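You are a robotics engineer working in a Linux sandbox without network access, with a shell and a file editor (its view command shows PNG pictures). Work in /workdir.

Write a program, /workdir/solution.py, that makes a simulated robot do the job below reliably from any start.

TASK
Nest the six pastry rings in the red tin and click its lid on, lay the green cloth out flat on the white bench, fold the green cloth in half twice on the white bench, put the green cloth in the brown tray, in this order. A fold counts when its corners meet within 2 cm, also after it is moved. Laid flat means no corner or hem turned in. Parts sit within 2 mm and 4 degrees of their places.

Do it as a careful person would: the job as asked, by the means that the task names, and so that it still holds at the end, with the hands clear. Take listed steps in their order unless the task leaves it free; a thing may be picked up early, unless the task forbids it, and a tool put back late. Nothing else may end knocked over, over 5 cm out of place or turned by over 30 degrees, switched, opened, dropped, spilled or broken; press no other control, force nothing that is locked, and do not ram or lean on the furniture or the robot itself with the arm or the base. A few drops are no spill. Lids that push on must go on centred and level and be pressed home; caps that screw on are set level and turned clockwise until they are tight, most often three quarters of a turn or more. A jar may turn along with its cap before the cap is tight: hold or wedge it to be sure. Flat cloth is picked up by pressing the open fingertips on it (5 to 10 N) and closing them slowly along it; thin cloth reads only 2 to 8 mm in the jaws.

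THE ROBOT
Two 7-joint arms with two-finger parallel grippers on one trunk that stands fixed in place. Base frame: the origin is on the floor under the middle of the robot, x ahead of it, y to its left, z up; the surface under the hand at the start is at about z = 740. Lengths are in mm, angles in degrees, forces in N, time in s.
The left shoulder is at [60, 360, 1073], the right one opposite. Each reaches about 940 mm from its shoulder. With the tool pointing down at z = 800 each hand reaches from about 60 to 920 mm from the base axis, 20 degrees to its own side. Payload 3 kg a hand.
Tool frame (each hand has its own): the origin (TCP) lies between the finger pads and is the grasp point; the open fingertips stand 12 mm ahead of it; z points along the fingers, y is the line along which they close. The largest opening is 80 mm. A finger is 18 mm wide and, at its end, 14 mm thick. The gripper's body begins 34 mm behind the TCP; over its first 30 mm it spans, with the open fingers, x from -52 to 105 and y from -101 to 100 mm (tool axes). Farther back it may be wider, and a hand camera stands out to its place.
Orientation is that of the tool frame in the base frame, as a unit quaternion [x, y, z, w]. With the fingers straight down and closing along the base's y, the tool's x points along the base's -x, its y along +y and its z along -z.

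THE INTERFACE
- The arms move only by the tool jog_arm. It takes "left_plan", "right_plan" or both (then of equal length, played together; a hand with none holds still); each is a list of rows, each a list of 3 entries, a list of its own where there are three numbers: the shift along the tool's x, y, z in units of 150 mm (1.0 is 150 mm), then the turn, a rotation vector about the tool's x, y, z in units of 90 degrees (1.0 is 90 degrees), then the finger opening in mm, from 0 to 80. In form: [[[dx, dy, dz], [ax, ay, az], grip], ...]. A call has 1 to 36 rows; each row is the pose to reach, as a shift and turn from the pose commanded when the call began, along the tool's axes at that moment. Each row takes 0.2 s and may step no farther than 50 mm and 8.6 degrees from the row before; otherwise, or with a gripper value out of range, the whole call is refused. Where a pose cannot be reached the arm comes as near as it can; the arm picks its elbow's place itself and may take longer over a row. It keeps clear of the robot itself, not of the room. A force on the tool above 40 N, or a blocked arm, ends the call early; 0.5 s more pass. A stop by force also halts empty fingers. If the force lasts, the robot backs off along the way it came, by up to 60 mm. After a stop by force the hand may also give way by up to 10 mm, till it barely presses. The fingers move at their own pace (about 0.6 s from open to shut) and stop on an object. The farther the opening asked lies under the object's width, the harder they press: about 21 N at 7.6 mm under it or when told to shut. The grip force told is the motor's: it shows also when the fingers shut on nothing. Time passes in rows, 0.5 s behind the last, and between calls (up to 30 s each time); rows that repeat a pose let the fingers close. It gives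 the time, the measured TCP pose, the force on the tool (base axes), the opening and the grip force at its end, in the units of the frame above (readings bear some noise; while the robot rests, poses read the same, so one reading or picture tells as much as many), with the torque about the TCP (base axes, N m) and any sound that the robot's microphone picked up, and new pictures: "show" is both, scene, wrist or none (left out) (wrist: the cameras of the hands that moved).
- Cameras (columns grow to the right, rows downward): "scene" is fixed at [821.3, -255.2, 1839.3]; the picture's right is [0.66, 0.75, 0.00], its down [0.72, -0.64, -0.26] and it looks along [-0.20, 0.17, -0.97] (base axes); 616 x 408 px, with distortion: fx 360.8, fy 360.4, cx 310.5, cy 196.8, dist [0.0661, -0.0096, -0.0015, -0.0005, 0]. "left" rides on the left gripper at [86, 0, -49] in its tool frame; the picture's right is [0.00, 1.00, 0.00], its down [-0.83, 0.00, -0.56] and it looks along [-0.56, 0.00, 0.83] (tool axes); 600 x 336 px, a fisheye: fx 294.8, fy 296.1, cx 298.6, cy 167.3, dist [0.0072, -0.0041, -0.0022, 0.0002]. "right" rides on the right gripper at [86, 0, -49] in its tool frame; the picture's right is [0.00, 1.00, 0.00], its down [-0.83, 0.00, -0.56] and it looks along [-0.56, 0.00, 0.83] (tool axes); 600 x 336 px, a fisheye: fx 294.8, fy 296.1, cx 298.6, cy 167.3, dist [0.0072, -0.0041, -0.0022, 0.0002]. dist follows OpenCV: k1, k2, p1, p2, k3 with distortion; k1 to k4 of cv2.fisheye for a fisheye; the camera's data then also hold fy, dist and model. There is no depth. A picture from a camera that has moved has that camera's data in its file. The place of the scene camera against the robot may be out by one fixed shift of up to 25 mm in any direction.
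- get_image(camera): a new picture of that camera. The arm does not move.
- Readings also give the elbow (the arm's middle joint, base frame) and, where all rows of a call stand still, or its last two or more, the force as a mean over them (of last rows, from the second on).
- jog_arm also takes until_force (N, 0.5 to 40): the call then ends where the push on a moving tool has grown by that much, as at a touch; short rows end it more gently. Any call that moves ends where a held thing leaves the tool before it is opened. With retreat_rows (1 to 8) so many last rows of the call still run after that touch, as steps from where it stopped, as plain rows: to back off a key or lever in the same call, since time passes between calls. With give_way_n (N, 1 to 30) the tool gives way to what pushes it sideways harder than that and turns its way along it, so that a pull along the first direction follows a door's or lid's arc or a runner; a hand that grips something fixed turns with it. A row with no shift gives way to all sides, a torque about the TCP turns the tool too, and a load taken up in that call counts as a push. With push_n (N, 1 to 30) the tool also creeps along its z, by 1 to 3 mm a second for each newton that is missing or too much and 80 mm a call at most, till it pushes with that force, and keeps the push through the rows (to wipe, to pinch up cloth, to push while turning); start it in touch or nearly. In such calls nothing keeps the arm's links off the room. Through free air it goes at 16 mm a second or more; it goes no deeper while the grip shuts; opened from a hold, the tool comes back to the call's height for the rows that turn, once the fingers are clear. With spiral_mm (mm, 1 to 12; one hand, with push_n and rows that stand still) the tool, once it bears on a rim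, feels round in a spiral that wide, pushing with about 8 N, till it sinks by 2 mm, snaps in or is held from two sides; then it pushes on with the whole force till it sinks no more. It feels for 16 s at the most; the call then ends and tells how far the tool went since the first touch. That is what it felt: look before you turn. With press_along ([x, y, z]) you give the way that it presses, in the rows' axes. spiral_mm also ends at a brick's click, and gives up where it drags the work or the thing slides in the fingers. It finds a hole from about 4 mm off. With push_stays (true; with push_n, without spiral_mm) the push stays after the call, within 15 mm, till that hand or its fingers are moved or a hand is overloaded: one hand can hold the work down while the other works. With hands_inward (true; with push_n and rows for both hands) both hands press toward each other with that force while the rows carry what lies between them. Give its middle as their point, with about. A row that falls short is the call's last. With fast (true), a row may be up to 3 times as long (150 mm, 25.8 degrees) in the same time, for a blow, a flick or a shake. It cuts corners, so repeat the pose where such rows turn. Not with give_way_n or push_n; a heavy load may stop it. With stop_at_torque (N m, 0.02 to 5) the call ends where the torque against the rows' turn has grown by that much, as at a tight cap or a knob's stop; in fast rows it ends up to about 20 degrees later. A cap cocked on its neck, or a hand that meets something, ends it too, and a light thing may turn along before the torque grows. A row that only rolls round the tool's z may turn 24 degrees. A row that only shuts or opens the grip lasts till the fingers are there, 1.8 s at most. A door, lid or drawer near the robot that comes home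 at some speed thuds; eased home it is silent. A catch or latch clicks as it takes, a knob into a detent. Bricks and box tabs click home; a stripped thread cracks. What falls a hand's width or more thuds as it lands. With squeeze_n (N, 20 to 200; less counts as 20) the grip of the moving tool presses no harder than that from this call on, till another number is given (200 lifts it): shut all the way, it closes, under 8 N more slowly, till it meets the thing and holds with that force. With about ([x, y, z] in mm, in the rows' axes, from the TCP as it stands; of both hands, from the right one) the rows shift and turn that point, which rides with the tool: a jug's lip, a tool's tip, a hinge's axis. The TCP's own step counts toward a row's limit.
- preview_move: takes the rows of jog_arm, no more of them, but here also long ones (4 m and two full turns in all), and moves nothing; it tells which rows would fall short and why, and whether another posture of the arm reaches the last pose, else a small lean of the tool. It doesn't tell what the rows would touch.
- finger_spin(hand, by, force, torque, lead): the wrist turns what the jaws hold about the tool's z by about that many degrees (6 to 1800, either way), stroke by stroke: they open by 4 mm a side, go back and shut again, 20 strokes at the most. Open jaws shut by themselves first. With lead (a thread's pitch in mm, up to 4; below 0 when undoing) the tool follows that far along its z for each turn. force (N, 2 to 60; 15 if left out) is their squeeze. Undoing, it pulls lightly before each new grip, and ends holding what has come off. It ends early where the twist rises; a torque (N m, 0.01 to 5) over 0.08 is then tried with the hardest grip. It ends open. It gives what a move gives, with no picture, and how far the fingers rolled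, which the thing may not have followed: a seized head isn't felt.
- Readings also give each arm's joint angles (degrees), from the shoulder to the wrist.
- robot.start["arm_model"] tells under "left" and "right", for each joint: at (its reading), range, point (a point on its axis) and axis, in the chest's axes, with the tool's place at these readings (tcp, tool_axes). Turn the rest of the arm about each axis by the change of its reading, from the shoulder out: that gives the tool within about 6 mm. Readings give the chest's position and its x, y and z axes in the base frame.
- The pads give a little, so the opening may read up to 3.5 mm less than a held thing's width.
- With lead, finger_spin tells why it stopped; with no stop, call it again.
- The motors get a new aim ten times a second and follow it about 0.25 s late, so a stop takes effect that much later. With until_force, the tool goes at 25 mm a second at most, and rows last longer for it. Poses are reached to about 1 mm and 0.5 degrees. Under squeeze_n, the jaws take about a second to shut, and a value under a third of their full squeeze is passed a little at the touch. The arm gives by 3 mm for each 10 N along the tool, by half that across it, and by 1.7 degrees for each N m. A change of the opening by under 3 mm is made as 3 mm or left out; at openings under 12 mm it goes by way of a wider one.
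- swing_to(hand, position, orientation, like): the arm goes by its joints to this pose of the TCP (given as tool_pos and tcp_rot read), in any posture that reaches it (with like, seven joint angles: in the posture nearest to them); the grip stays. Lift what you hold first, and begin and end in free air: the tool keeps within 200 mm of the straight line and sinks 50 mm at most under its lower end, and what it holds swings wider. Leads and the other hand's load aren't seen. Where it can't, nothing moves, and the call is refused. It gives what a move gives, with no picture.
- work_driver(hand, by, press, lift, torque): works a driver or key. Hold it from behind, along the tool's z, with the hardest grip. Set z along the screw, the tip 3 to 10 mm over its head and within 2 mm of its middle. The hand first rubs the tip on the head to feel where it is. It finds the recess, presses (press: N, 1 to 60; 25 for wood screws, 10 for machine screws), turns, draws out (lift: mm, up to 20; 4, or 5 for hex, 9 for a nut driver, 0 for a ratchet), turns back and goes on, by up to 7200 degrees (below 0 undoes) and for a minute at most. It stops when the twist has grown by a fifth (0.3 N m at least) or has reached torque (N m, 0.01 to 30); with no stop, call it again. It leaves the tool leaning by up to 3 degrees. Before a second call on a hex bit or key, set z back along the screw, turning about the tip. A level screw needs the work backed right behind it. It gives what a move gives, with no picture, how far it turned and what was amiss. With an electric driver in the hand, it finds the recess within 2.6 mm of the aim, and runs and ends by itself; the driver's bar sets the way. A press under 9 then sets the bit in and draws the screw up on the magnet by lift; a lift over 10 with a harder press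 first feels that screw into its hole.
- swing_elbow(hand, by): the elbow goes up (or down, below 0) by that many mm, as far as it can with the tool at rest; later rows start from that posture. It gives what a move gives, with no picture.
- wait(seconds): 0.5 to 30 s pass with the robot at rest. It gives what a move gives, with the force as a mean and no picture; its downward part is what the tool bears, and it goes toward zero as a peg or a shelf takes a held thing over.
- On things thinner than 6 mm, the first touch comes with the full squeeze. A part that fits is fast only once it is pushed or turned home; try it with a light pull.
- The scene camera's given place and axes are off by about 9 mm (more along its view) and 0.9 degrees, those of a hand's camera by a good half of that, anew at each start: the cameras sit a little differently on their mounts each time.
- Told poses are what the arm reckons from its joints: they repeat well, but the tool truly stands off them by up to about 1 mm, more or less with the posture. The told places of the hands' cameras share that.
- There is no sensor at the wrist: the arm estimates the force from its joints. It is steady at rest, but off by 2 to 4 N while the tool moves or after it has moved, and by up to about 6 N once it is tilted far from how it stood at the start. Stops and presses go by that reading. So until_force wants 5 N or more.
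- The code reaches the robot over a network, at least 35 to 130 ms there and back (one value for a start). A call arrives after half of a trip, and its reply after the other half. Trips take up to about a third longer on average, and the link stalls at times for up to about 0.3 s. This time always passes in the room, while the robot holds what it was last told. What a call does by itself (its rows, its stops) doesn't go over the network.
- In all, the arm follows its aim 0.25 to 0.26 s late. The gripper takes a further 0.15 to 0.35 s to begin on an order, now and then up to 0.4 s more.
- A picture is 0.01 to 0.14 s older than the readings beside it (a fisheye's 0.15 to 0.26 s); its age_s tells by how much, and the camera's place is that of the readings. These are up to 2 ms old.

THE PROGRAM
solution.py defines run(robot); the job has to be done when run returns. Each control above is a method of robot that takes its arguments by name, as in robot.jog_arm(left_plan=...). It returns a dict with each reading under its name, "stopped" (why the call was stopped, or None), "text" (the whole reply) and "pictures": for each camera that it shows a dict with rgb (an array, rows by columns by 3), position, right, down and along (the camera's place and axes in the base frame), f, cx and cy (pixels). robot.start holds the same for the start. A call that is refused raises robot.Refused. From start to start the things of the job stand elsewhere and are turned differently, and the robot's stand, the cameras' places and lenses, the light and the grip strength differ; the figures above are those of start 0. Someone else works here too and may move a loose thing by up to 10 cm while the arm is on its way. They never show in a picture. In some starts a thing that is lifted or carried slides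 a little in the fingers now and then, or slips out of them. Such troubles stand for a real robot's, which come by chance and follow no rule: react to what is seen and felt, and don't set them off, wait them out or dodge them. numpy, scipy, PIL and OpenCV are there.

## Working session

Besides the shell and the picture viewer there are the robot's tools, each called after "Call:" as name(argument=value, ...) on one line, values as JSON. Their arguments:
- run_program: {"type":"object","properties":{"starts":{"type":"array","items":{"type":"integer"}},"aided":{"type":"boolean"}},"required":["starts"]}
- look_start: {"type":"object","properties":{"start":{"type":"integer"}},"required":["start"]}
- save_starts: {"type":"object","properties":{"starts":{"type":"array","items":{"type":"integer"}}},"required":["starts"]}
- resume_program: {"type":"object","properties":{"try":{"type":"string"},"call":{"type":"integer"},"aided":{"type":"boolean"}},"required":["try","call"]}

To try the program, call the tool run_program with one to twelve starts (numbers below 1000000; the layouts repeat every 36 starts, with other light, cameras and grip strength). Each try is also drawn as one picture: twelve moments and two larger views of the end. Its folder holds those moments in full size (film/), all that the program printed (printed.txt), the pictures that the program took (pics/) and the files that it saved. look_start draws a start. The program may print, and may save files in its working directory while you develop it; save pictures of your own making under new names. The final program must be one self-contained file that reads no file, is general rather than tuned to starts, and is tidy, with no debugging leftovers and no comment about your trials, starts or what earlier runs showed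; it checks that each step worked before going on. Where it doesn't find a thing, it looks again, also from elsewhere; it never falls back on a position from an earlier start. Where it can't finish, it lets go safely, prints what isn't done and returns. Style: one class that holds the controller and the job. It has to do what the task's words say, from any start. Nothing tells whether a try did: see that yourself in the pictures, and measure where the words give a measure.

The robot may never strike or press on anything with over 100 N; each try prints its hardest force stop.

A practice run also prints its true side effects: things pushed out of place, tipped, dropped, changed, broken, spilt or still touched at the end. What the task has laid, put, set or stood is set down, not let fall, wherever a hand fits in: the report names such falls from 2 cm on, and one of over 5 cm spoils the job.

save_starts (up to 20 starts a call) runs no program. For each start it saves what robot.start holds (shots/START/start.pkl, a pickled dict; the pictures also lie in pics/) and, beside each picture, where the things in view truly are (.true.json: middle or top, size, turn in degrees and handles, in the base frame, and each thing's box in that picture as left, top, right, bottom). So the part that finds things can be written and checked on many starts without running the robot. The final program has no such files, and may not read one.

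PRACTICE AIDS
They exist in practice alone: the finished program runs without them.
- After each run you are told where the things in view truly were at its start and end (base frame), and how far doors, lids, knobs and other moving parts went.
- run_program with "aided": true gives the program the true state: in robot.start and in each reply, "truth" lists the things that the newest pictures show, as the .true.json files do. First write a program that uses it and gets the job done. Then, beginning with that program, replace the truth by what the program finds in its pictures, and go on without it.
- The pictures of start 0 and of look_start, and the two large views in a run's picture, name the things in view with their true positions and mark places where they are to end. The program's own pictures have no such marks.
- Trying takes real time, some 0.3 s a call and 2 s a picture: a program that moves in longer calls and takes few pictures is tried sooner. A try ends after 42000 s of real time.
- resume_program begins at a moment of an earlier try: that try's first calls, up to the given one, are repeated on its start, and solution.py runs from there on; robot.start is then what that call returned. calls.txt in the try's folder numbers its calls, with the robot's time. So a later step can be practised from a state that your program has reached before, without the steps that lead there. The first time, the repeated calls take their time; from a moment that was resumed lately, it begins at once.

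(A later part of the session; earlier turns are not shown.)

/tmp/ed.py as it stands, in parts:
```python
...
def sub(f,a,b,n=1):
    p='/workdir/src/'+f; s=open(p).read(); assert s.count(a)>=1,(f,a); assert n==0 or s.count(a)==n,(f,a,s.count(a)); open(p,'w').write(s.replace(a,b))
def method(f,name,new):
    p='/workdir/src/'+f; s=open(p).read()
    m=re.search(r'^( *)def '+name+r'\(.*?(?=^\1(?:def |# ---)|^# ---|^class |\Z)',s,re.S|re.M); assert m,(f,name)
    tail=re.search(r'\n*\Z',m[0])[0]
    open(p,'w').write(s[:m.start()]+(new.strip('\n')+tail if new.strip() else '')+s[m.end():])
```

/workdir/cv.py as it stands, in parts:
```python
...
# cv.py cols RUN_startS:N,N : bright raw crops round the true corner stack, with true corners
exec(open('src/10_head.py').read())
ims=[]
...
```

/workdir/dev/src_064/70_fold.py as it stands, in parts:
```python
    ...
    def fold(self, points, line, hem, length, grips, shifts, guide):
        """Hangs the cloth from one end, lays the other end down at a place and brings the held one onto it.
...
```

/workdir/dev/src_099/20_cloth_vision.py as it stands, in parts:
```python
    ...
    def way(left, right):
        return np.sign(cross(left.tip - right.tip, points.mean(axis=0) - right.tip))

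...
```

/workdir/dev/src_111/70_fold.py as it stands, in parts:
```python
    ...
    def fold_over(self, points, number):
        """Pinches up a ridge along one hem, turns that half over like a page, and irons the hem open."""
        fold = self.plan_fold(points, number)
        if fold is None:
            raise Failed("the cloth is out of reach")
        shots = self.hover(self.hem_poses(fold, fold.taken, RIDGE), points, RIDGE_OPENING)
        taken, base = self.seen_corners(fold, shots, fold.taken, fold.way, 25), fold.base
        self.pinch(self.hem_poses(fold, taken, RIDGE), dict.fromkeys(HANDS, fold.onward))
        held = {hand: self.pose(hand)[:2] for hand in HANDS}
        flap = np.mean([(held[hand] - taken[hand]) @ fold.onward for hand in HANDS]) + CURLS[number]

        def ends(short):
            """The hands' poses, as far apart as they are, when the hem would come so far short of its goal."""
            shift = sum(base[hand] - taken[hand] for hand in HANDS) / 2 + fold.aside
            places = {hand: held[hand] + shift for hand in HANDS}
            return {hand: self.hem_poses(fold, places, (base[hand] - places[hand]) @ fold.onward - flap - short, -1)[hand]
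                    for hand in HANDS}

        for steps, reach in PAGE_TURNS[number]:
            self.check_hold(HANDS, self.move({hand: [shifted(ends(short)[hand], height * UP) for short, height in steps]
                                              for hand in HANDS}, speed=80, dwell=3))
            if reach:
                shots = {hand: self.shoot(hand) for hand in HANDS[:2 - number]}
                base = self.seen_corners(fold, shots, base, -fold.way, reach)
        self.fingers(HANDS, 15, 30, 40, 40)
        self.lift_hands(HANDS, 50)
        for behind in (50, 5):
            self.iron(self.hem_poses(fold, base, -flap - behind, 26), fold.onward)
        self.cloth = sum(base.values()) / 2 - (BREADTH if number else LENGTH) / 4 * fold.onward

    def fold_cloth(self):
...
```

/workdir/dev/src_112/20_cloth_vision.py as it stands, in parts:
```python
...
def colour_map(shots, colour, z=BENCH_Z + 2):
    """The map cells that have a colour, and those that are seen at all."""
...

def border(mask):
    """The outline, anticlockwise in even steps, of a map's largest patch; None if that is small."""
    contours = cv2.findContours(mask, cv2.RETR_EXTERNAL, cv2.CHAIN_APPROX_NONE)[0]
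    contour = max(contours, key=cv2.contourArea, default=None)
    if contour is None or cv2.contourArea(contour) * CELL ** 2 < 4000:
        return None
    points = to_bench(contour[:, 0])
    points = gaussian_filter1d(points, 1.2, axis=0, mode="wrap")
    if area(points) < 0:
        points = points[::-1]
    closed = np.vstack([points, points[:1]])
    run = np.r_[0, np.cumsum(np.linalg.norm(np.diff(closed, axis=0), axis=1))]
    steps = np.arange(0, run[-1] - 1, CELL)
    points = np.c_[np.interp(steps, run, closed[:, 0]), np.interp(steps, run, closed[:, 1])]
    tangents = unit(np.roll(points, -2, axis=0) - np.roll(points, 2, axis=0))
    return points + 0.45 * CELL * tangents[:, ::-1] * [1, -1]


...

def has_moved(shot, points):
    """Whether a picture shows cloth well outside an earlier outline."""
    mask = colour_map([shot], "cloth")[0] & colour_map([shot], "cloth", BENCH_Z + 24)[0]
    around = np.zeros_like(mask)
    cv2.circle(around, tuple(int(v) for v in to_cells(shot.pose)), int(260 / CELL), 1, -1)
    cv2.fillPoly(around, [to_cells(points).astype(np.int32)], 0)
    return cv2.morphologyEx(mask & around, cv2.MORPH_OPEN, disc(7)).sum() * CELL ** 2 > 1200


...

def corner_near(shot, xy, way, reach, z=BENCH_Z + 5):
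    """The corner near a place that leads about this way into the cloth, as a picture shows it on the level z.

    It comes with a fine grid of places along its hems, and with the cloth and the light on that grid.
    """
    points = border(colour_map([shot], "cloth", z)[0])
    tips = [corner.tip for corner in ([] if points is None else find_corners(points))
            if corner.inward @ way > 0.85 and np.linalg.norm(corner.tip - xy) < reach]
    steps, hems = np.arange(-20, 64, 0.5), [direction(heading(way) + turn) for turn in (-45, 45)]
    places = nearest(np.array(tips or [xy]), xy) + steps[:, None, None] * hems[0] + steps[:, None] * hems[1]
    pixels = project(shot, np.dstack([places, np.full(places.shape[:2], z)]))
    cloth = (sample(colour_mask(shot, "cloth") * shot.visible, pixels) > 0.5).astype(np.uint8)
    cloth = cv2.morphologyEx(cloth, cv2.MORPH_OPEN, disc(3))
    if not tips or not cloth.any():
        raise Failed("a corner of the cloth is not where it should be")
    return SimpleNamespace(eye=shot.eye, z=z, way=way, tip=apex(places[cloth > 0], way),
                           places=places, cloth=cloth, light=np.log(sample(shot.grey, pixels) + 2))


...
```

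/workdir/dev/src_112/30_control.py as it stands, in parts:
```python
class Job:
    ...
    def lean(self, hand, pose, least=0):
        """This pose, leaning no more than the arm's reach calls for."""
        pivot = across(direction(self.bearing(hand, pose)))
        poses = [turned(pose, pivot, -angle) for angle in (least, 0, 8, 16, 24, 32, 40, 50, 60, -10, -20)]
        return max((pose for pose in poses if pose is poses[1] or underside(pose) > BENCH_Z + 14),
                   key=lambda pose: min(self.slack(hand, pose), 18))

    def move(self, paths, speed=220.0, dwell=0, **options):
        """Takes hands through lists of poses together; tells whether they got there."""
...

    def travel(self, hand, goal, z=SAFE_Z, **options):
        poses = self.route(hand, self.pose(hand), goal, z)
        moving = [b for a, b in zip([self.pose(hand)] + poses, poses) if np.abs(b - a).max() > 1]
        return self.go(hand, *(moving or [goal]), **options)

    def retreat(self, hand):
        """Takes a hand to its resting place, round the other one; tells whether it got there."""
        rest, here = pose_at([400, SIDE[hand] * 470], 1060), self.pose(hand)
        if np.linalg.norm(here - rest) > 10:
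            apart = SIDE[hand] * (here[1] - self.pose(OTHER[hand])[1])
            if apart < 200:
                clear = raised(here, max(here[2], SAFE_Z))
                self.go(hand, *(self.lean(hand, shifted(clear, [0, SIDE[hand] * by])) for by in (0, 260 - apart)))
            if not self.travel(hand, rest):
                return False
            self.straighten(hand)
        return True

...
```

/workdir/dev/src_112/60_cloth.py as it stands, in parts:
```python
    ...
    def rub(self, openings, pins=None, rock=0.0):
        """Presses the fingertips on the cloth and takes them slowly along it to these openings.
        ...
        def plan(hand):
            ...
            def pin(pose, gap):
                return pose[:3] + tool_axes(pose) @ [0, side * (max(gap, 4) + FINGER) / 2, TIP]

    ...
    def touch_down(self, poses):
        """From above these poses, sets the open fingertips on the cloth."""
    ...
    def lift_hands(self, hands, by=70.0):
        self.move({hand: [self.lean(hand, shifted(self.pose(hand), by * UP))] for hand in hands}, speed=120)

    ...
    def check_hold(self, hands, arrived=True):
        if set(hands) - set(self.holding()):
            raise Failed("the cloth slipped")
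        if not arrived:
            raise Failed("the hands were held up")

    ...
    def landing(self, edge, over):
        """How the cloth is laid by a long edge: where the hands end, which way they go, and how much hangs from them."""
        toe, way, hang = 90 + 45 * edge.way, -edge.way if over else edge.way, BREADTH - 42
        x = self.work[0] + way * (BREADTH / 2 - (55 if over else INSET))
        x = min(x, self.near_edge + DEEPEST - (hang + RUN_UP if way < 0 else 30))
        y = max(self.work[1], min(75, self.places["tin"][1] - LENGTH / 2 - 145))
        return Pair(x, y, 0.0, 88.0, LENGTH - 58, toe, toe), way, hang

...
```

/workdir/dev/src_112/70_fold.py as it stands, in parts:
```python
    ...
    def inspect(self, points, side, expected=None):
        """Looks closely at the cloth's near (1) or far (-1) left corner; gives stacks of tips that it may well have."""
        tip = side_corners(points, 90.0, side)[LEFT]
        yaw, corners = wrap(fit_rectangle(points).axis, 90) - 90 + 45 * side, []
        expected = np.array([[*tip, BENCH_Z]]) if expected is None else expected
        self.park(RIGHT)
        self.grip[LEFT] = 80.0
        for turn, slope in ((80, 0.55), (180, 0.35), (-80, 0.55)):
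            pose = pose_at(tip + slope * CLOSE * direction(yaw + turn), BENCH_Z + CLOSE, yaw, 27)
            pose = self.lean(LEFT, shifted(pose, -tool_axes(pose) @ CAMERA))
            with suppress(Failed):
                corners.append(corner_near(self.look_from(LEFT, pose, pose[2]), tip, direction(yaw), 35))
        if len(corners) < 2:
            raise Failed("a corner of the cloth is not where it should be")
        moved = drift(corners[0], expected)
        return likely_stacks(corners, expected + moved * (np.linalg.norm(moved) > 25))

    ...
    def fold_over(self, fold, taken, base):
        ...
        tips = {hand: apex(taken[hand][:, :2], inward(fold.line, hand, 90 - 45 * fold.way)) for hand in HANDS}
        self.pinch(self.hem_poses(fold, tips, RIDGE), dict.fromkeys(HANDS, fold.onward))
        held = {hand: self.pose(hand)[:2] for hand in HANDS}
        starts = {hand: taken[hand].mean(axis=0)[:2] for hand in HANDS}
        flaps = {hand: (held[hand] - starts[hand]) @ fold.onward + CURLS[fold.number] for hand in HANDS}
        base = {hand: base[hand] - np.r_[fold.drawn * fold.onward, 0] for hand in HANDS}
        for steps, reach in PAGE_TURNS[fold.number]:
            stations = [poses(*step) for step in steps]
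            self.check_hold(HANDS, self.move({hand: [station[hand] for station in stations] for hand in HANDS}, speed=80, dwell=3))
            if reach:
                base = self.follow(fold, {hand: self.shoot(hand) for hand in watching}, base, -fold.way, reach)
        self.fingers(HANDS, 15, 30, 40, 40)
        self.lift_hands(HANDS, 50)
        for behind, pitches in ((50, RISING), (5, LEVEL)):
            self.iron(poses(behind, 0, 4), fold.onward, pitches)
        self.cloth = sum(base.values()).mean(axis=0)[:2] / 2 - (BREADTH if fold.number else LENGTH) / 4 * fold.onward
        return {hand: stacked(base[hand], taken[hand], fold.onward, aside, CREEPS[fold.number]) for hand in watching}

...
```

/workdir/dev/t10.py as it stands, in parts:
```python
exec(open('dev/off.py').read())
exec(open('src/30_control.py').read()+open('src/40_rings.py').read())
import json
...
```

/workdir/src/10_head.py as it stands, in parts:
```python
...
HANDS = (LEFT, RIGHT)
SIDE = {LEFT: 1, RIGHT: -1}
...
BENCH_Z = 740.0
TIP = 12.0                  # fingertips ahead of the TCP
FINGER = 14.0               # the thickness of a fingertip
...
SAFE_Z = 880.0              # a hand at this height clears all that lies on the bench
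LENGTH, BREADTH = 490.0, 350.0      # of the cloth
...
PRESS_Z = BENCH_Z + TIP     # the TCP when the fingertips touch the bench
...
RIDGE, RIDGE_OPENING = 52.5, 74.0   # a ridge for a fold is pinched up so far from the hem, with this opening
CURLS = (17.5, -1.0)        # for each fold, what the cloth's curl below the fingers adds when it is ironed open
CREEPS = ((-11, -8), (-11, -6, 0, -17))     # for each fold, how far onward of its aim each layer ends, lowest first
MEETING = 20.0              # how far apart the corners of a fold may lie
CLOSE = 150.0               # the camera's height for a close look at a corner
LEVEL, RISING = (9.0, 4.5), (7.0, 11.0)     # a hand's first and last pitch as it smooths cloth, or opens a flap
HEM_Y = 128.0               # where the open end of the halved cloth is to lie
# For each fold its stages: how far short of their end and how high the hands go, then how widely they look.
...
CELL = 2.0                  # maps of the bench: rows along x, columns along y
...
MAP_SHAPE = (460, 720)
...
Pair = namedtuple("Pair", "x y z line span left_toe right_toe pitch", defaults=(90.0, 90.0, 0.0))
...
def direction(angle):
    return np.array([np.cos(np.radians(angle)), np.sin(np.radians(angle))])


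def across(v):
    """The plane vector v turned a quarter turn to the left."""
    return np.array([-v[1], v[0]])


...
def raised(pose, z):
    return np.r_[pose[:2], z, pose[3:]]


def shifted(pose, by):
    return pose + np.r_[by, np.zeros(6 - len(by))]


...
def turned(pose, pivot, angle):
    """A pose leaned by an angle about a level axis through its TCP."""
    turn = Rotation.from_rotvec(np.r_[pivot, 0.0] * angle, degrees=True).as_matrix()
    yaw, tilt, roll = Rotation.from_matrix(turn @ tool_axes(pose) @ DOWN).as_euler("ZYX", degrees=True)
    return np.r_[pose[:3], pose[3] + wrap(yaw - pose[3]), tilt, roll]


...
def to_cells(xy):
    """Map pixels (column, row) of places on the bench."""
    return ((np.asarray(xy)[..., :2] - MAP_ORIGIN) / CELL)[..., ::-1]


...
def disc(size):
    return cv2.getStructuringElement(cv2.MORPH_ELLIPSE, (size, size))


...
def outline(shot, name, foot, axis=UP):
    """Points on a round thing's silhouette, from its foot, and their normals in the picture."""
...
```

```bash
cd /workdir && cp -r src dev/src_116 && cat > /tmp/e1.py <<'E'
exec(open('/workdir/dev/ed.py').read())
sub('10_head.py','CURLS = (17.5, -1.0)        #','CURLS = (6.5, 0.0)          #')
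sub('10_head.py','CREEPS = ((-11, -8), (-11, -6, 0, -17))     #','CREEPS = ((0, -3), (-2, 3, 11, -5))     #')
sub('10_head.py',"LEVEL, RISING = (9.0, 4.5), (7.0, 11.0)     # a hand's first and last pitch as it smooths cloth, or opens a flap\n",'')
sub('60_cloth.py',"side * (max(gap, 4) + FINGER) / 2, TIP]","side * (max(gap, 0 if openings[hand] else 4) + FINGER) / 2, TIP]")
method('60_cloth.py','iron','''
    def iron(self, poses, way, pitch=1.5):
        """Unrolls a flap: at each pose one finger pins the cloth while the other, a little raised, strokes this way."""
        poses = {hand: turned(pose, across(way), -pitch) for hand, pose in poses.items()}
        self.grip.update(dict.fromkeys(poses, 0.0))
        self.move({hand: [raised(pose, PRESS_Z + 48)] for hand, pose in poses.items()}, speed=150, dwell=2)
        self.touch_down(poses)
        self.rub(dict.fromkeys(poses, 80.0), dict.fromkeys(poses, -way))
        self.lift_hands(poses, 40)
''')
sub('60_cloth.py',"return Pair(x, y, 0.0, 88.0, LENGTH - 58, toe, toe), way, hang",
"line = np.interp(self.work[0] - self.near_edge, (190, 220), (91, 88))\n        return Pair(x, y, 0.0, line, LENGTH - 58, toe, toe), way, hang")
sub('70_fold.py','''            self.check_hold(HANDS, self.move({hand: [station[hand] for station in stations] for hand in HANDS}, speed=80, dwell=3))
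            if reach:
''','''            arrived = any(self.move({hand: [station[hand] for station in path] for hand in HANDS}, speed=80, dwell=3)
                          for path in (stations, stations[-1:]))
            self.check_hold(HANDS, arrived or reach)
            if arrived and reach:
''')
sub('70_fold.py','''        for behind, pitches in ((50, RISING), (5, LEVEL)):
            self.iron(poses(behind, 0, 4), fold.onward, pitches)
''','''        for behind in (50, 5):
            self.iron(poses(behind, 0, 4), fold.onward)
        self.move({hand: [self.lean(hand, shifted(self.pose(hand), [0, SIDE[hand] * 110, 60]))] for hand in HANDS})
''')
sub('20_cloth_vision.py','cv2.contourArea(contour) * CELL ** 2 < 4000','cv2.contourArea(contour) * CELL ** 2 < least')
sub('20_cloth_vision.py','def border(mask):','def border(mask, least=4000.0):')
sub('20_cloth_vision.py','''def has_moved(shot, points):
    """Whether a picture shows cloth well outside an earlier outline."""
    mask = colour_map([shot], "cloth")[0] & colour_map([shot], "cloth", BENCH_Z + 24)[0]
    around = np.zeros_like(mask)
    cv2.circle(around, tuple(int(v) for v in to_cells(shot.pose)), int(260 / CELL), 1, -1)
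    cv2.fillPoly(around, [to_cells(points).astype(np.int32)], 0)
    return cv2.morphologyEx(mask & around, cv2.MORPH_OPEN, disc(7)).sum() * CELL ** 2 > 1200
''','''def around(xy, radius):
    """The map cells near a place."""
    return cv2.circle(np.zeros(MAP_SHAPE, np.uint8), tuple(int(v) for v in to_cells(xy)), int(radius / CELL), 1, -1)


def has_moved(shot, points):
    """Whether a picture shows cloth well outside an earlier outline."""
    mask = colour_map([shot], "cloth")[0] & colour_map([shot], "cloth", BENCH_Z + 24)[0]
    outside = cv2.fillPoly(around(shot.pose, 260), [to_cells(points).astype(np.int32)], 0)
    return cv2.morphologyEx(mask & outside, cv2.MORPH_OPEN, disc(7)).sum() * CELL ** 2 > 1200
''')
sub('20_cloth_vision.py','def corner_near(shot, xy, way, reach, z=BENCH_Z + 5):','def corner_near(shot, xy, way, reach, z=BENCH_Z + 5, extent=64.0):')
sub('20_cloth_vision.py','It comes with a fine grid of places along its hems,','It comes with a fine grid of places to this extent along its hems,')
sub('20_cloth_vision.py','points = border(colour_map([shot], "cloth", z)[0])','points = border(colour_map([shot], "cloth", z)[0] & around(xy, reach + 90), 1500)')
sub('20_cloth_vision.py','np.arange(-20, 64, 0.5)','np.arange(-20, extent, 0.5)')
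sub('70_fold.py','tip, direction(yaw), 35))','tip, direction(yaw), 35, extent=112))')
sub('30_control.py','''    def travel(self, hand, goal, z=SAFE_Z, **options):
''','''    def travel(self, hand, goal, z=SAFE_Z, **options):
        self.raise_elbow(hand)
''')
method('30_control.py','straighten','''
    def has_wandered(self, hand):
        """Whether an arm's elbow has gone off to a side."""
        joints = self.state[hand + "_joint angles"]
        return abs(joints[2]) > 45 or abs(joints[4]) > 60

    def raise_elbow(self, hand):
        """Keeps the forearm off the bench."""
        if self.has_wandered(hand) and self.state[hand + "_elbow"][2] < 1120:
            with suppress(self.robot.Refused):
                self.state = self.robot.swing_elbow(hand=hand, by=250.0)

    def straighten(self, hand):
        """Brings the elbow back on top, by way of free air."""
        if self.has_wandered(hand):
            pose = self.pose(hand)
            bearing = self.bearing(hand, pose)
            like = [-SIDE[hand] * bearing, 0, 0, 135, 0, 45, SIDE[hand] * (pose[3] - bearing)]
            with suppress(self.robot.Refused):
                self.state = self.robot.swing_to(
                    hand=hand, position=pose[:3].tolist(),
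                    orientation=self.state[hand + "_tcp_rot"], like=[float(q) for q in like])
''')
E
python3 /tmp/e1.py && ./build.sh && cat /tmp/m7.py | head -80; cat dev/mock.py
```

```text
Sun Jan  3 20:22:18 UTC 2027
exec(open('/workdir/dev/mock.py').read())
import time
pic=pickle.load(open('/workdir/shots/10/start.pkl','rb'))['pictures']['left']
def render(s,h):
    pose=s.pose(h); A=tool_axes(pose); p=dict(pic,position=pose[:3]+A@CAMERA,right=A@[0,1,0],down=A@[-.829,0,-.559],along=A@[-.559,0,.829],rgb=np.full((336,600,3),200,np.uint8))
    shot=make_shot(p,h,pose,s.gap(h),np.ones(3),np.full(7,1e-9))
    xy=unproject(shot,np.indices((336,600))[::-1].transpose(1,2,0),742.)[...,:2]-s.mid
    m=(np.abs(xy@direction(s.ang))<s.L/2)&(np.abs(xy@direction(s.ang+90))<s.B/2); p['rgb'][m]=(40,140,90)
    return make_shot(p,h,pose,s.gap(h),np.ones(3),np.full(7,1e-9))
globals()['mapimg']=lambda *a:None; Dev.last=None; Dev.limit=9999; Dev.until=0
for near,by,dx,ang in ((320,-10,0,88),(470,-60,20,85),(220,-110,-80,92),(420,-110,10,93)):
    s=job(near,by); s.work=s.cloth=np.array([np.clip(near+220,600,660),max(by+30,0)],float); s.places['tin'][1]=by+550
    s.mid=np.array([s.work[0]+dx,75.]); s.ang=ang; s.L,s.B=490,350; s.shoot=lambda h:render(s,h)
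    hv=s.halve; pn=s.pinch
    def pinch(poses,pins):
        print('  pinch',*poses.values()); pn(poses,pins)
        if s.number==0: s.mid=s.mid+direction(ang)*(122-s.fold.drawn); s.L=246
        else: s.mid=s.mid+direction(ang+90)*87; s.B=176
    s.pinch=pinch; fo=s.fold_over
    def fold_over(f,*a): s.fold=f; r=fo(f,*a); print('  end',s.pose(LEFT),s.pose(RIGHT),*[I(v) for v in r.values()]); return r
    s.fold_over=fold_over
    p=s.see_cloth(); t=s.state['clock']; print(near,lies_flat(p),s.plan_fold(p,0) is not None)
    try: s.fold_twice(p)
    except Failed as e: print('Failed',e)
    print(' time',s.state['clock']-t,'bad',len(s.robot.bad),sorted(s.robot.bad)[:2])
# crude dry run of the cloth motions: perfect arm, no pictures
import sys,types,numpy as np,pickle
src=open('/workdir/solution.py').read(); import os; os.chdir('/tmp'); exec(src)
class R:
    class Refused(Exception): pass
    def __init__(s): s.start=pickle.load(open('/workdir/shots/10/start.pkl','rb')); s.st=dict(s.start); s.short=0; s.bad=[]
    def jog_arm(s,fast=False,**k):
        st=dict(s.st); n=0
        for h in HANDS:
            rows=k.get(h+'_plan')
            if not rows: continue
            n=len(rows); assert 1<=n<=36,n
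            a=np.array([[0]*6]+[[*r[0],*r[1]] for r in rows],float); d=np.diff(a,axis=0); m=3 if fast else 1
            assert np.linalg.norm(d[:,:3],axis=1).max()*150<=50*m+.01,('long row',np.linalg.norm(d[:,:3],axis=1).max()*150)
            rr=Rotation.from_rotvec(a[:,3:]*90,degrees=True); assert np.degrees((rr[:-1].inv()*rr[1:]).magnitude()).max()<=8.6*m,('turn',np.degrees((rr[:-1].inv()*rr[1:]).magnitude()))
            A=Rotation.from_quat(st[h+'_tcp_rot']); p0=np.array(st[h+'_tool_pos']); y0=Dev.me.pose(h)[3]
            for i in range(1,n+1):
                p=p0+A.apply(a[i,:3]*150); B=A*rr[i]; e=Rotation.from_matrix(B.as_matrix()@DOWN).as_euler('ZYX',degrees=True); y0+=wrap(e[0]-y0)
                sl=Dev.me.slack(h,np.r_[p,y0,e[1:]])
                if sl<-2: s.short=min(s.short,sl); s.bad.append((round(sl),h,p.round().tolist(),round(y0),e[1:].round().tolist()))
            st[h+'_tool_pos']=p.tolist(); st[h+'_tcp_rot']=B.as_quat().tolist(); st[h+'_finger_gap']=max(rows[-1][2],2.4)
            q=list(st[h+'_joint angles']); q[6]=SIDE[h]*(y0-Dev.me.bearing(h,p)); st[h+'_joint angles']=q
        st['clock']+=n*.2+.6; st['stopped']=None; st['text']=''; s.st=st; return st
def job(near,by):
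    s=Dev(R()); s.near_edge=near; s.left_edge=by+610; s.places={'tin':np.array([730,by+530,740.])}
    c=np.array([near+200,by-400.]); s.tray=SimpleNamespace(middle=c,axis=0.,corners=c+np.array([[-160,-125],[160,-125],[160,125],[-160,125.]]))
    s.work=s.cloth=np.array([max(near+190,600),max(by+30,0)],float); s.shoot=lambda h:SimpleNamespace(hand=h); s.scene=lambda:None; globals()['has_moved']=lambda *a:False
    return s
def rect(mid,L=490,B=350,ang=90):
    m=np.zeros(MAP_SHAPE,np.uint8); a,b=direction(ang),direction(ang+90)
    cv2.fillPoly(m,[to_cells(np.array([mid+i*a*L/2+j*b*B/2 for i,j in((1,1),(-1,1),(-1,-1),(1,-1))])).round().astype(np.int32)],1); return border(m)
```

```bash
cd /workdir && sed -n 72,128p runs/112_start133/log.txt | grep -v hardest | cut -c1-150; cat src/40_rings.py
```

```text
[670s p66] cloth_outline area 167 (383,-163 a96 b3) (712,-215 a94 b4) (777,270 a89 b3) (427,316 a91 b2)
      mid [574.9  52.1] ax 84 L [489.  480.7] B [352.6 333. ] rough 7 blunt 4
      own [[429,318,748],[777,275,743],[717,-214,741],[387,-162,751]] nn 351 all 605 open 0.96 top 756
[670s p66] spread 
[670s p67] MARK flat own [[429,318,748],[777,275,743],[717,-214,741],[387,-162,751]] nn 351 all 605 open 0.96 top 756
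[681s p71] MARK inspect 1 1 est 0 P 1.00 true 0 xy 0 err [[-1,-1,-3]]
[689s p74] MARK inspect -1 1 est 0 P 1.00 true 0 xy 0 err [[0,-2,0]]
[689s p74] plan 0 174 142
[706s p76] touch left z 755.4 Fz 2 right z 755.4 Fz 2
[712s p76] pinch left [417.7 -82.4 754.8  -6.6  -8.4  -0.7] Fz 12 gap 2.6 right [ 706.9 -123.3  755.1  173.2   -7.7   -0. ] Fz 10 gap 8.1
[712s p77]   pinched L[430,315,7] T-L[-28,-420,8] l[779,271,2] t-l[-55,-418,-1] nn 422 top 31
[723s p81]   ! right hand out of reach, approached as far as the arm can: row 2 (row 2: joint 1, 2 at its end (1 is at the shoulder); short by 14.0 mm
[723s p81] fold_over FAILED the hands were held up
[723s p81] MARK REDO the hands were held up
[726s p81] put_down 
[733s p81]   ! right hand out of reach, approached as far as the arm can: row 12 (row 12: joint 1 at its end (1 is at the shoulder); short by 11.0 mm 
[733s p82] cloth_outline area 83 (356,-88 a85 b5) (718,-81 a89 b2) (731,129 a95 b2) (382,159 a87 b1) (355,65 a148 b12)
      mid [546.5  29.4] ax -2 L [362. 350.] B [210.6 248.1] rough 17 blunt 2
      own [[382,164,748],[729,135,742],[694,-21,744],[364,15,759]] nn 160 all 385 open 0.51 top 767
[734s p82]   ! right hand out of reach, approached as far as the arm can: row 1 (row 1: joint 1 at its end (1 is at the shoulder); short by 8.0 mm and
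[734s p83] cloth_outline area 84 (356,-88 a85 b5) (718,-89 a85 b2) (730,131 a91 b3) (382,159 a86 b2) (354,65 a149 b10)
      mid [546.7  28.4] ax -2 L [362.6 349.8] B [220.  248.8] rough 17 blunt 3
      own [[382,164,748],[729,135,742],[694,-21,744],[364,15,759]] nn 160 all 385 open 0.51 top 767
[735s p83]   ! right hand out of reach, approached as far as the arm can: row 1 (row 1: joint 1 at its end (1 is at the shoulder); short by 5.0 mm and
[735s p84] cloth_outline area 85 (356,-89 a86 b5) (719,-102 a78 b1) (730,131 a93 b2) (382,159 a86 b2) (354,66 a147 b11)
      mid [546.8  24.8] ax -3 L [363.4 349.3] B [233.6 248.9] rough 19 blunt 2
      own [[382,164,748],[729,135,742],[694,-21,744],[364,15,759]] nn 160 all 385 open 0.51 top 767
[736s p84]   ! right hand out of reach, approached as far as the arm can: row 1 (row 1: joint 1 at its end (1 is at the shoulder); short by 9.0 mm and
[736s p85] cloth_outline area 86 (356,-89 a86 b5) (720,-109 a76 b4) (730,130 a94 b2) (382,159 a87 b2) (354,65 a149 b10)
      mid [547.1  22.9] ax -4 L [364.4 349.3] B [239.7 248.9] rough 18 blunt 4
      own [[382,164,748],[729,135,742],[694,-21,744],[364,15,759]] nn 160 all 385 open 0.51 top 767
[736s p85] choose_edge none
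[739s p85]   ! the right forearm leant on something, up to 37 N
[739s p85]   ! stopped in row 12 (right hand): the arm was blocked; the commanded pose is now the measured one
[741s p85]   ! the right forearm leant on something, up to 47 N
[741s p85]   ! stopped in row 2 (right hand): the arm was blocked; the commanded pose is now the measured one
[746s p85]   ! the right forearm leant on something, up to 55 N
[751s p85] touch left z 754.3 Fz 2
[755s p85] pinch left [ 704.5  108.3  754.  -140.6    0.2    0.2] Fz 6 gap 2.1
[755s p85] take_anywhere 
[757s p85]   ! the right forearm leant on something, up to 76 N
[757s p85]   ! stopped in row 3 (right hand): the arm was blocked; the commanded pose is now the measured one
[765s p85] trail left 602 gap 2.1
[770s p86] cloth_outline area 79 (615,-31 a95 b8) (642,488 a85 b2) (482,471 a112 b2)
      mid [578.4 230.9] ax -82 L [491.  512.8] B [125.7 199.6] rough 28 blunt 38
      own [[612,295,743],[574,470,939],[554,251,745],[615,-28,756]] nn 286 all 532 open 0.37 top 939

    # ------------------------------------------------------------ finding the tin and its rings

    def survey(self, names):
        """Looks over the bench until these things are found; returns the pictures."""
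        views = [((420, 280), 380, 0), ((700, 280), 380, 0), ((560, 130), 330, -85),
                 ((560, 420), 330, -85), ((800, 100), 260, 0), ((800, 430), 260, 0),
                 ((330, 100), 260, 0), ((330, 430), 260, 0), ((560, -150), 330, -30)]
        self.park(RIGHT)
        shots, found = [], {name: [] for name in ROUND}
        for xy, height, yaw in views:
            shots.append(self.look_from(LEFT, self.view_pose(LEFT, np.array(xy), height, yaw)))
            for name in {*names, "lid"}:
                found[name] += [fit for fit in detect_round(shots[-1], name)
                                if fit.match > (0.5 if name == "tin" else 0.62)]
            best = {name: best_supported(found[name]) for name in ROUND}
            if best["lid"] is not None:         # the lid's wall looks like the tin's band
                best["tin"] = best_supported(
                    [fit for fit in found["tin"] if np.linalg.norm(fit.foot - best["lid"].foot) > 45])
            if all(best[name] is not None for name in names) and len(shots) >= 2:
                break
        for name in names:
            if best[name] is None:
                raise Failed(f"the {label(name)} is not found")
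            self.places[name] = best[name].foot
        return shots

    def calibrate(self, shots):
        """Finds how the hand cameras sit on their mounts, from views of the rings all round."""
        rings = np.array([self.places[name][:2] for name in RINGS])
        middle = (rings.mean(axis=0) + [560, 280]) / 2
        shots.append(self.look_from(LEFT, self.view_pose(LEFT, middle, 270, self.bearing(LEFT, middle) + 80)))
        near = min(rings[1:], key=lambda xy: np.linalg.norm(xy - [560, 280]))
        for twist in (85, -5, -95, -185):
            shots.append(self.look_from(LEFT, pose_at(near, 824, self.bearing(LEFT, near) + twist), z=824))
        shots.append(self.look_from(LEFT, self.view_pose(LEFT, middle, 270, self.bearing(LEFT, middle) - 175)))
        self.park(LEFT)
        near = min(rings, key=lambda xy: np.linalg.norm(xy - [480, -50]))
        for twist, xy, height in ((0, (middle + near) / 2, 330), (0, near, 150), (90, near, 150),
                                  (-80, near, 190)):
            shots.append(self.look_from(RIGHT, self.view_pose(RIGHT, xy, height, self.bearing(RIGHT, xy) + twist)))
        self.park(RIGHT)
        mounts, self.places = adjust_mounts(shots, self.places, self.mount)
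        self.mount.update(mounts)
        green = sum(map_of(shot, colour_mask(shot, "cloth") * (1 - colour_mask(shot, "teal")) * shot.visible,
                           BENCH_Z + 25) for shot in shots[:2])
        green = cv2.morphologyEx((green > 0.5).astype(np.uint8), cv2.MORPH_OPEN, disc(9))
        self.pile = to_bench(np.argwhere(green[::6, ::6])[:, ::-1] * 6)
        self.near_edge = bench_edge(shots[:2], rings.mean(axis=0), direction(180))[0]
        self.left_edge = bench_edge(shots[:2], rings.mean(axis=0), direction(90))[1]

    def locate(self, shot, name):
        """Updates a thing's place from a close picture; gives how far off it was, or None."""
        known = self.places[name]
        fit = fit_round(shot, name, known)
        if fit.match < 0.6 or np.linalg.norm(fit.foot - known) > 6:
            rival = {"tin": "lid", "lid": "tin"}.get(name)
            fits = [fit for fit in [fit] + detect_round(shot, name)
                    if fit.match >= 0.6 and np.linalg.norm(fit.foot - known) < 130
                    and (rival is None or np.linalg.norm(fit.foot - self.places[rival]) > 40)]
            if not fits:
                return None
            fit = max(fits, key=lambda fit: fit.match * fit.count)
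        self.places[name] = fit.foot - (self.tin_bias * sight(shot, fit.foot) if name == "tin" else 0)
        return float(np.linalg.norm(self.places[name] - known))

    def look_at_tin(self):
        """Two close pictures of the tin from different sides; updates its place."""
        for _ in range(4):
            hand = self.tin_hand()
            self.park(OTHER[hand])
            tin, here = self.places["tin"], self.pose(hand)
            views = [view for tilt in TILTS for twist in range(-180, 91, 15) for view in close_views(
                pose_at(tin, tin[2] + 36, self.bearing(hand, tin) + SIDE[hand] * twist, tilt))
                if self.slack(hand, view) > 5]
            sides = [heading(tin - view[:3] - tool_axes(view) @ CAMERA) for view in views]

            def effort(pair):
                a, b = (views[i] for i in pair)
                return (abs(a[3] - here[3]) / 2 + abs(a[3] - b[3]) + 4 * (a[4] + b[4])
                        + 5 * max(0, 88 - abs(wrap(sides[pair[0]] - sides[pair[1]]))))

            shots = []
            for index in min(np.ndindex(len(views), len(views)), key=effort):
                near = np.linalg.norm(self.pose(hand)[:2] - tin[:2]) < 130
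                shots.append(self.look_from(hand, views[index], z=0 if near else 840))
                off = self.locate(shots[-1], "tin")
                if off is None:
                    self.find_again("tin")
                if off is None or off > 15:
                    break
            else:
                fits = [fit_round(shot, "tin", self.places["tin"]).foot for shot in shots]
                self.places["tin"], bias = cross_bearings(shots, fits)
                self.tin_bias = float(np.clip((self.tin_bias + bias) / 2 if self.tin_bias else bias, -2, 2))
                return shots
        raise Failed("the tin is not where it was seen")

    def notice_moves(self, shot, skip):
        """Notes the other loose things that a picture shows elsewhere; tells whether any is."""
        moved = False
        for name in set(self.places) - {skip, "tin", *self.nested}:
            fits = [fit for fit in detect_round(shot, name) if fit.match > 0.8 and fit.count > 40]
            if fits and 12 < np.linalg.norm(fits[0].foot - self.places[name]) < 130:
                self.places[name], moved = fits[0].foot, True
        return moved

    # ------------------------------------------------------------ planning grasps

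    def obstacles(self, skip):
        """Rows of x, y, radius and top of what stands on the bench."""
        rows = []
        for name, foot in self.places.items():
            if name not in skip and name not in self.nested:
                rows.append([*foot[:2], ROUND[name][1], BENCH_Z + (34 if name == "tin" else 31)])
                if name == "lid":
                    rows.append([*foot[:2], KNOB / 2, BENCH_Z + KNOB_TOP])
        return np.reshape(rows, (-1, 4))

    def clearance(self, pose, opening, skip):
        """The least distance of the hand's parts from the things round about."""
        fingers = [[x, side * (opening / 2 + y), z] for x in (-9, 9) for side in (-1, 1)
                   for y, z in ((0, TIP), (14, TIP), (20, -4), (30, -18))]
        body = [[x, y, -34] for x in (-52, -20, 20, 60, 105) for y in range(-100, 101, 25)]
        points = pose[:3] + np.array(fingers + body) @ tool_axes(pose).T
        things = np.vstack([self.obstacles(skip),
                            np.c_[self.pile, np.tile([-8, BENCH_Z + 40], (len(self.pile), 1))]])
        level = np.linalg.norm(points[:, None, :2] - things[:, :2], axis=2) - things[:, 2]
        return float(np.maximum(level, 2 * (points[:, None, 2] - things[:, 3])).min(initial=100))

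    def best_grasp(self, hand, name, foot, tilt):
        """The cost and pose of the best grasp, with this tilt, of a thing whose foot is there."""
        options = [(np.inf, None)]
        skip = (name, "tin") if foot[2] > BENCH_Z else (name,)
        for twist in range(-180, 91, 15):
            yaw = self.bearing(hand, foot) + SIDE[hand] * twist
            pose = pose_at(foot, foot[2] + hold_height(name) + (tilt / 10 if name in RINGS else 0), yaw, tilt)
            slack = min(self.slack(hand, pose), self.slack(hand, shifted(pose, 60 * UP)),
                        self.slack(hand, self.close_view(hand, pose)))
            room = self.clearance(pose, width(name) + 12, skip) if slack > 0 else 0
            if room > 2:
                cost = abs(twist) / 30 + tilt / 3 + max(0, 16 - room) + max(0, 25 - slack) / 3
                options.append((cost, pose))
        return min(options, key=lambda option: option[0])

    def close_view(self, hand, grasp):
        """The close view of a grasp's place that is easier to reach."""
        return min(close_views(grasp),
                   key=lambda pose: abs(np.linalg.norm(pose[:2] - self.shoulder[hand][:2]) - 550))

    def seat(self, name):
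        return self.places["tin"] + UP * (LID_SEAT if name == "lid" else TIN_FLOOR)

    def plan_transfer(self, name):
        """The hand and grasp for a thing, and where it goes: onto the tin or, failing that, nearer."""
        for target, hands in ((self.seat(name), [self.tin_hand()]), (self.free_spot(name), HANDS)):
            plans = []
            for hand in hands:
                for tilt in TILTS:
                    pick, place = (self.best_grasp(hand, name, foot, tilt) for foot in (self.places[name], target))
                    plans.append(SimpleNamespace(cost=pick[0] + place[0], hand=hand, pick=pick[1],
                                                 place=place[1], final=target[2] > BENCH_Z))
            plan = min(plans, key=lambda plan: plan.cost)
            if np.isfinite(plan.cost):
                return plan
        raise Failed(f"no hand can grasp the {label(name)}")

    def tin_hand(self):
        """The left hand if it can work at the tin, else the right."""
        able = any(self.best_grasp(LEFT, "lid", self.seat("lid"), tilt)[1] is not None for tilt in TILTS)
        return LEFT if able else RIGHT

    def free_spot(self, name):
        """A place in easy reach of both hands that is as far from the things as can be."""
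        things = np.vstack([self.obstacles((name,))[:, :2], self.pile])
        middle = np.mean([foot[:2] for foot in self.places.values()], axis=0)
        spots = [middle + [dx, dy] for dx in range(-100, 101, 20) for dy in range(-160, 121, 20)]

        def merit(xy):
            reaches = [np.linalg.norm(xy - self.shoulder[hand][:2]) for hand in HANDS]
            return (min(np.linalg.norm(things - xy, axis=1).min(), 120) - abs(reaches[0] - 540) / 5
                    - max(0, reaches[1] - 760) / 3)

        return np.r_[max(spots, key=merit), BENCH_Z]

    # ------------------------------------------------------------ moving the rings and the lid

    def pick_up(self, name):
        """Takes a ring or the lid; gives the plan for it."""
        for _ in range(5):
            plan = self.plan_transfer(name)
            hand, pick = plan.hand, plan.pick
            self.park(OTHER[hand])
            self.grip[hand] = min(width(name) + 12, 80.0)
            shot = self.look_from(hand, self.close_view(hand, pick), z=840)
            off = self.locate(shot, name)
            if off is None:
                self.find_again(name)
            elif not self.notice_moves(shot, name) and off < 8:
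                break
        else:
            raise Failed(f"the {label(name)} is not where it was seen")
        pick[:2] = self.places[name][:2]
        self.go(hand, shifted(pick, 45 * UP), shifted(pick, 22 * UP), speed=150)
        self.grasp(hand, name, pick, self.places[name])
        return plan

    def grasp(self, hand, name, pose, foot):
        """Goes down to a pose and grips the thing whose foot is there."""
        if self.go(hand, shifted(pose, -self.off_centre[hand] * tool_axes(pose)[:, 1]), until_force=8):
            self.fingers([hand], 0)
        if self.grip[hand] or abs(self.gap(hand) - width(name) + 0.5) > 3.5:
            self.release(hand)
            raise Failed(f"the grasp of the {label(name)} missed")
        pose = self.pose(hand)
        self.load[hand] = name
        self.hold = (foot - pose[:3]) @ tool_axes(pose)
        self.hold[1] = self.off_centre[hand]

    def carry(self, hand, goal):
        """Carries the held thing to a pose, no higher than the things on the way call for."""
        name, start = self.load[hand], self.pose(hand)
        route = self.route(hand, start, goal, goal[2])
        track = np.array([a[:2] + (b[:2] - a[:2]) * t for a, b in zip(route, route[1:])
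                          for t in np.linspace(0, 1, 25)])
        things = np.vstack([self.obstacles((name,)),
                            np.c_[self.pile, np.tile([0, BENCH_Z + 70], (len(self.pile), 1))]])
        distance = np.linalg.norm(track[:, None] - things[:, :2], axis=2).min(axis=0) - things[:, 2]
        top = things[distance < ROUND[name][1] + 15, 3].max(initial=BENCH_Z + 34)
        z = top + 9 + hold_height(name)
        if start[2] < z - 3:
            self.go(hand, raised(start, z), speed=120, dwell=1)
        if not self.state["stopped"]:
            self.travel(hand, goal, z, speed=170, dwell=3)
        if abs(self.gap(hand) - width(name) + 0.5) > 4 or self.state["stopped"]:
            raise Failed(f"the {label(name)} slipped")

    def held(self, shot, name):
        """The fit of the thing in the fingers: as it was taken, unless it is clearly seen to have slid."""
        axes = tool_axes(shot.pose)
        foot = shot.pose[:3] + axes @ self.hold
        fit = fit_round(shot, name, foot, reaches=(8, 4, 2))
        slid = max((fit_round(shot, name, foot - UP * sunk, np.eye(3), hinges=[axes[:, 1]], reaches=(14, 6, 2))
                    for sunk in (0, 6)), key=lambda fit: fit.match)
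        if fit.match < np.clip(slid.match - 0.12, 0.55, 0.75) or np.linalg.norm(fit.foot - foot) > 3:
            return slid
        aside = (fit.foot - foot) @ axes[:, 1]
        self.off_centre[shot.hand] = self.hold[1] + 0.7 * aside
        fit.foot += (foot + aside * axes[:, 1] - fit.foot) / 2
        return fit

    def aim(self, hand, place):
        """Brings the held thing over the tin; gives the pose at which it would sit in its seat."""
        name = self.load[hand]
        for _ in range(5):
            place[:2] = self.places["tin"][:2]
            self.carry(hand, self.close_view(hand, place))
            shot = self.shoot(hand)
            fit = self.held(shot, name)
            if fit.match < 0.55 or fit.axis[2] < np.cos(np.radians(4.5)):
                raise Failed(f"the {label(name)} has shifted in the fingers")
            hide_round(shot, name, fit.foot, fit.axis)
            off = self.locate(shot, "tin")
            if off is None:
                raise Failed("the tin is not where it was seen")
            if off < 4:
                return np.r_[self.seat(name) + shot.pose[:3] - fit.foot, shot.pose[3:]]
        raise Failed(f"the {label(name)} could not be brought over the tin")

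    def release(self, hand):
        self.fingers([hand], max(self.gap(hand) + (0 if self.grip[hand] else 11), 11))
        self.load[hand] = None
        self.go(hand, shifted(self.pose(hand), 40 * UP), speed=150)

    def set_down(self, hand, pose):
        """Sets the held thing on the bench."""
        name = self.load[hand]
        self.carry(hand, shifted(pose, 45 * UP))
        self.go(hand, shifted(pose, -6 * UP), until_force=6)
        self.places[name] = np.r_[pose[:2], BENCH_Z]
        self.release(hand)

    def lower_into_seat(self, hand, seated):
        """Lowers the held thing from clear above the rings; tells whether it went all the way."""
        lid = self.load[hand] == "lid"
        above = shifted(seated, (30 if lid else 36) * UP)
        self.go(hand, raised(above, max(above[2], self.pose(hand)[2] - 5)), speed=150)
        self.settle(hand, above)
        if self.go(hand, shifted(seated, (14 if lid else 5) * UP), until_force=6):
            self.settle(hand, shifted(seated, (14 if lid else 5) * UP))
            self.go(hand, shifted(seated, -4 * UP), until_force=6)
        return self.pose(hand)[2] < seated[2] + (7 if lid else 3.5)

    def bring_to_tin(self, name):
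        """Picks a thing up and lowers it into its seat; gives the hand, which still holds it."""
        plan = self.pick_up(name)
        if not plan.final:
            self.set_down(plan.hand, plan.place)
            plan = self.pick_up(name)
        if not (plan.final and self.lower_into_seat(plan.hand, self.aim(plan.hand, plan.place))):
            raise Failed(f"the {label(name)} did not go into its seat")
        return plan.hand

    def lying_at(self, name, place):
        """The fit of a ring that lies on its side at a place, seen from above; or None."""
        hand = self.tin_hand()
        shot = self.look_from(hand, self.view_pose(hand, place[:2], 190, self.bearing(hand, place)), z=830)
        return detect_lying(shot, name, self.places["tin"])

    def offset_in_tin(self, name):
        """How far a ring stands from the middle of the tin, or None if it is not seen to stand there."""
        shots, offsets, matches = self.look_at_tin(), [], []
        for shot in shots:
            tin = fit_round(shot, "tin", self.places["tin"]).foot + TIN_FLOOR * UP
            fit = max((fit_round(shot, name, tin, reaches=reaches)
                       for reaches in ((3, 2), (8, 3, 2), (30, 8, 3, 2))), key=lambda fit: fit.match)
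            offsets.append(fit.foot - tin)
            matches.append(fit.match)
        if max(matches) < 0.45 or max(matches) < 0.75 and self.lying_at(name, self.places["tin"]):
            return None
        if min(matches) < 0.45:
            return np.zeros(3)
        offset, bias = cross_bearings(shots, offsets, self.places["tin"])
        return offset if abs(bias) < 4 else None

    def centre_ring(self, name):
        """Shifts the outermost ring to the middle of the tin if need be; tells whether it is seen in the tin."""
        for _ in range(4):
            offset = self.offset_in_tin(name)
            if offset is None or np.linalg.norm(offset) < 0.9:
                break
            hand, foot = self.tin_hand(), self.seat(name) + offset
            grasp = min((self.best_grasp(hand, name, foot, tilt) for tilt in TILTS), key=lambda option: option[0])[1]
            self.grip[hand] = min(width(name) + 12, 80.0)
            self.travel(hand, shifted(grasp, 22 * UP), z=0)
            self.grasp(hand, name, shifted(grasp, UP), foot)
            pose = self.pose(hand)
            grasp = shifted(pose, (self.seat(name) - pose[:3] - tool_axes(pose) @ self.hold) * [1, 1, 0])
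            self.settle(hand, shifted(grasp, 2.5 * UP))
            self.go(hand, shifted(grasp, -3 * UP), until_force=6)
            self.release(hand)
        return offset is not None

    def nest_ring(self, name):
        if name not in self.nested:
            self.release(self.bring_to_tin(name))
            self.nested.append(name)
        if not self.centre_ring(name):
            self.nested.remove(name)
            raise Failed(f"the {label(name)} is not seen in the tin")

    def close_tin(self, name):
        self.snapped = False
        hand = self.bring_to_tin(name)
        for force in (20, 27, 30, 30):
            if not self.snapped:
                self.fingers([hand], *[0] * 8, push_n=force, press_along=(-UP @ tool_axes(self.pose(hand))).tolist())
        if not self.snapped:
            raise Failed("the lid did not click")
        self.release(hand)
        self.nested.append(name)

    # ------------------------------------------------------------ mishaps with the rings and the lid

    def put_aside(self, hand):
        """Frees a hand: what it holds is set down on a free spot."""
        name = self.load[hand]
        if name is not None and name not in self.nested and self.gap(hand) > width(name) - 5:
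            pose = self.pose(hand)
            spot = self.free_spot(name)
            yaw = pose[3] + self.bearing(hand, spot) - self.bearing(hand, pose)
            try:
                self.set_down(hand, pose_at(spot, BENCH_Z + hold_height(name), yaw, *pose[4:]))
            except Failed:
                pass
        if self.load[hand] is not None:
            if name not in self.nested:
                self.places[name] = np.r_[self.pose(hand)[:2], BENCH_Z]
            self.release(hand)

    def find_again(self, name):
        """Finds a thing that was dropped or moved; stands it up if it has fallen on its side."""
        hand = self.tin_hand()
        self.park(OTHER[hand])
        for height, yaw in ((260, 0), (200, -80), (360, 60)):
            xy = self.places[name][:2]
            shot = self.look_from(hand, self.view_pose(hand, xy, height, self.bearing(hand, xy) + SIDE[hand] * yaw))
            self.notice_moves(shot, name)
            fits = [fit for fit in detect_round(shot, name) if fit.match > 0.65 and (
                name != "tin" or "lid" in self.nested or np.linalg.norm(fit.foot - self.places["lid"]) > 45)]
            lying = detect_lying(shot, name, self.places["tin"]) if name in RINGS else None
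            if lying is not None and not (fits and fits[0].match > 0.85):
                return self.stand_up(hand, name, lying.middle)
            if fits:
                self.places[name] = fits[0].foot
                return None
        return self.survey([name])

    def roll_to_middle(self, hand, top):
        """From this pose on top of a ring that lies in the tin, rolls it to where the fingers have room beside it."""
        side = tool_axes(top)[:, 1]
        shift = ((self.places["tin"] - top[:3]) @ side) * side
        self.fingers([hand], 0)
        self.go(hand, shifted(top, 10 * UP - shift / 2), speed=150)
        self.go(hand, shifted(top, -5 * UP - shift / 2), speed=10, until_force=5)
        self.go(hand, shifted(self.pose(hand), 2 * shift), speed=12, dwell=3, push_n=5)
        self.go(hand, shifted(self.pose(hand), 8 * UP), speed=10)

    def stand_up(self, hand, name, middle):
        """Takes a ring that lies on its side at this place and tips it onto its end."""
        radius, tin = ROUND[name][1], self.places["tin"]
        for _ in range(4):
            fit = self.lying_at(name, middle)
            if fit is None:
                raise Failed(f"the {label(name)} has rolled away")
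            middle, bearing = fit.middle, self.bearing(hand, fit.middle)
            yaw, in_tin = bearing + wrap(heading(fit.axis) - bearing, 180), np.linalg.norm((middle - tin)[:2]) < 30
            if not in_tin or abs(cross(fit.axis, tin - middle)) < 1.5:
                break
            self.roll_to_middle(hand, pose_at(middle, middle[2] + radius + TIP, yaw))
        self.places[name] = np.r_[middle[:2], BENCH_Z]
        self.grip[hand] = min(width(name) + (3 if in_tin else 12), 80.0)
        picks = [pose_at(tin, middle[2] + 9, yaw, -12)] if in_tin else [
            pose_at(middle + along * fit.axis, max(middle[2], BENCH_Z + 16), yaw, -12) for along in (0, 6, -6, 12, -12, 17, -17)]
        pick = max(picks, key=lambda pose: min(self.clearance(pose, self.grip[hand], (name,)), 2))
        self.travel(hand, shifted(pick, (radius + 16) * UP), z=pick[2] + 60, speed=150)
        self.grasp(hand, name, pick, middle)
        spot = self.free_spot(name)
        place = pose_at(spot, BENCH_Z + 18 + radius / 2, self.bearing(hand, spot), 47)
        self.carry(hand, shifted(place, 50 * UP))
        self.go(hand, shifted(place, -8 * UP), until_force=6)
        self.places[name] = spot
        self.release(hand)

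    def take_stock(self, name):
        """After a mishap with a thing: sees to the rings in the tin, and finds the thing."""
        if name in RINGS and name not in self.nested and self.offset_in_tin(name) is not None:
            self.nested.append(name)
        if name not in self.nested:
            if self.nested:
                self.centre_ring(self.nested[-1])
            self.find_again(name)

    def fill_tin(self):
        self.calibrate(self.survey(list(ROUND)))
        self.look_at_tin()
        for name in (*RINGS, "lid"):
            for attempt in range(6):
                try:
                    if attempt:
                        self.take_stock(name)
                    (self.close_tin if name == "lid" else self.nest_ring)(name)
                    break
                except Failed:
                    for hand in HANDS:
                        self.put_aside(hand)
                    if attempt == 5:
                        raise
```

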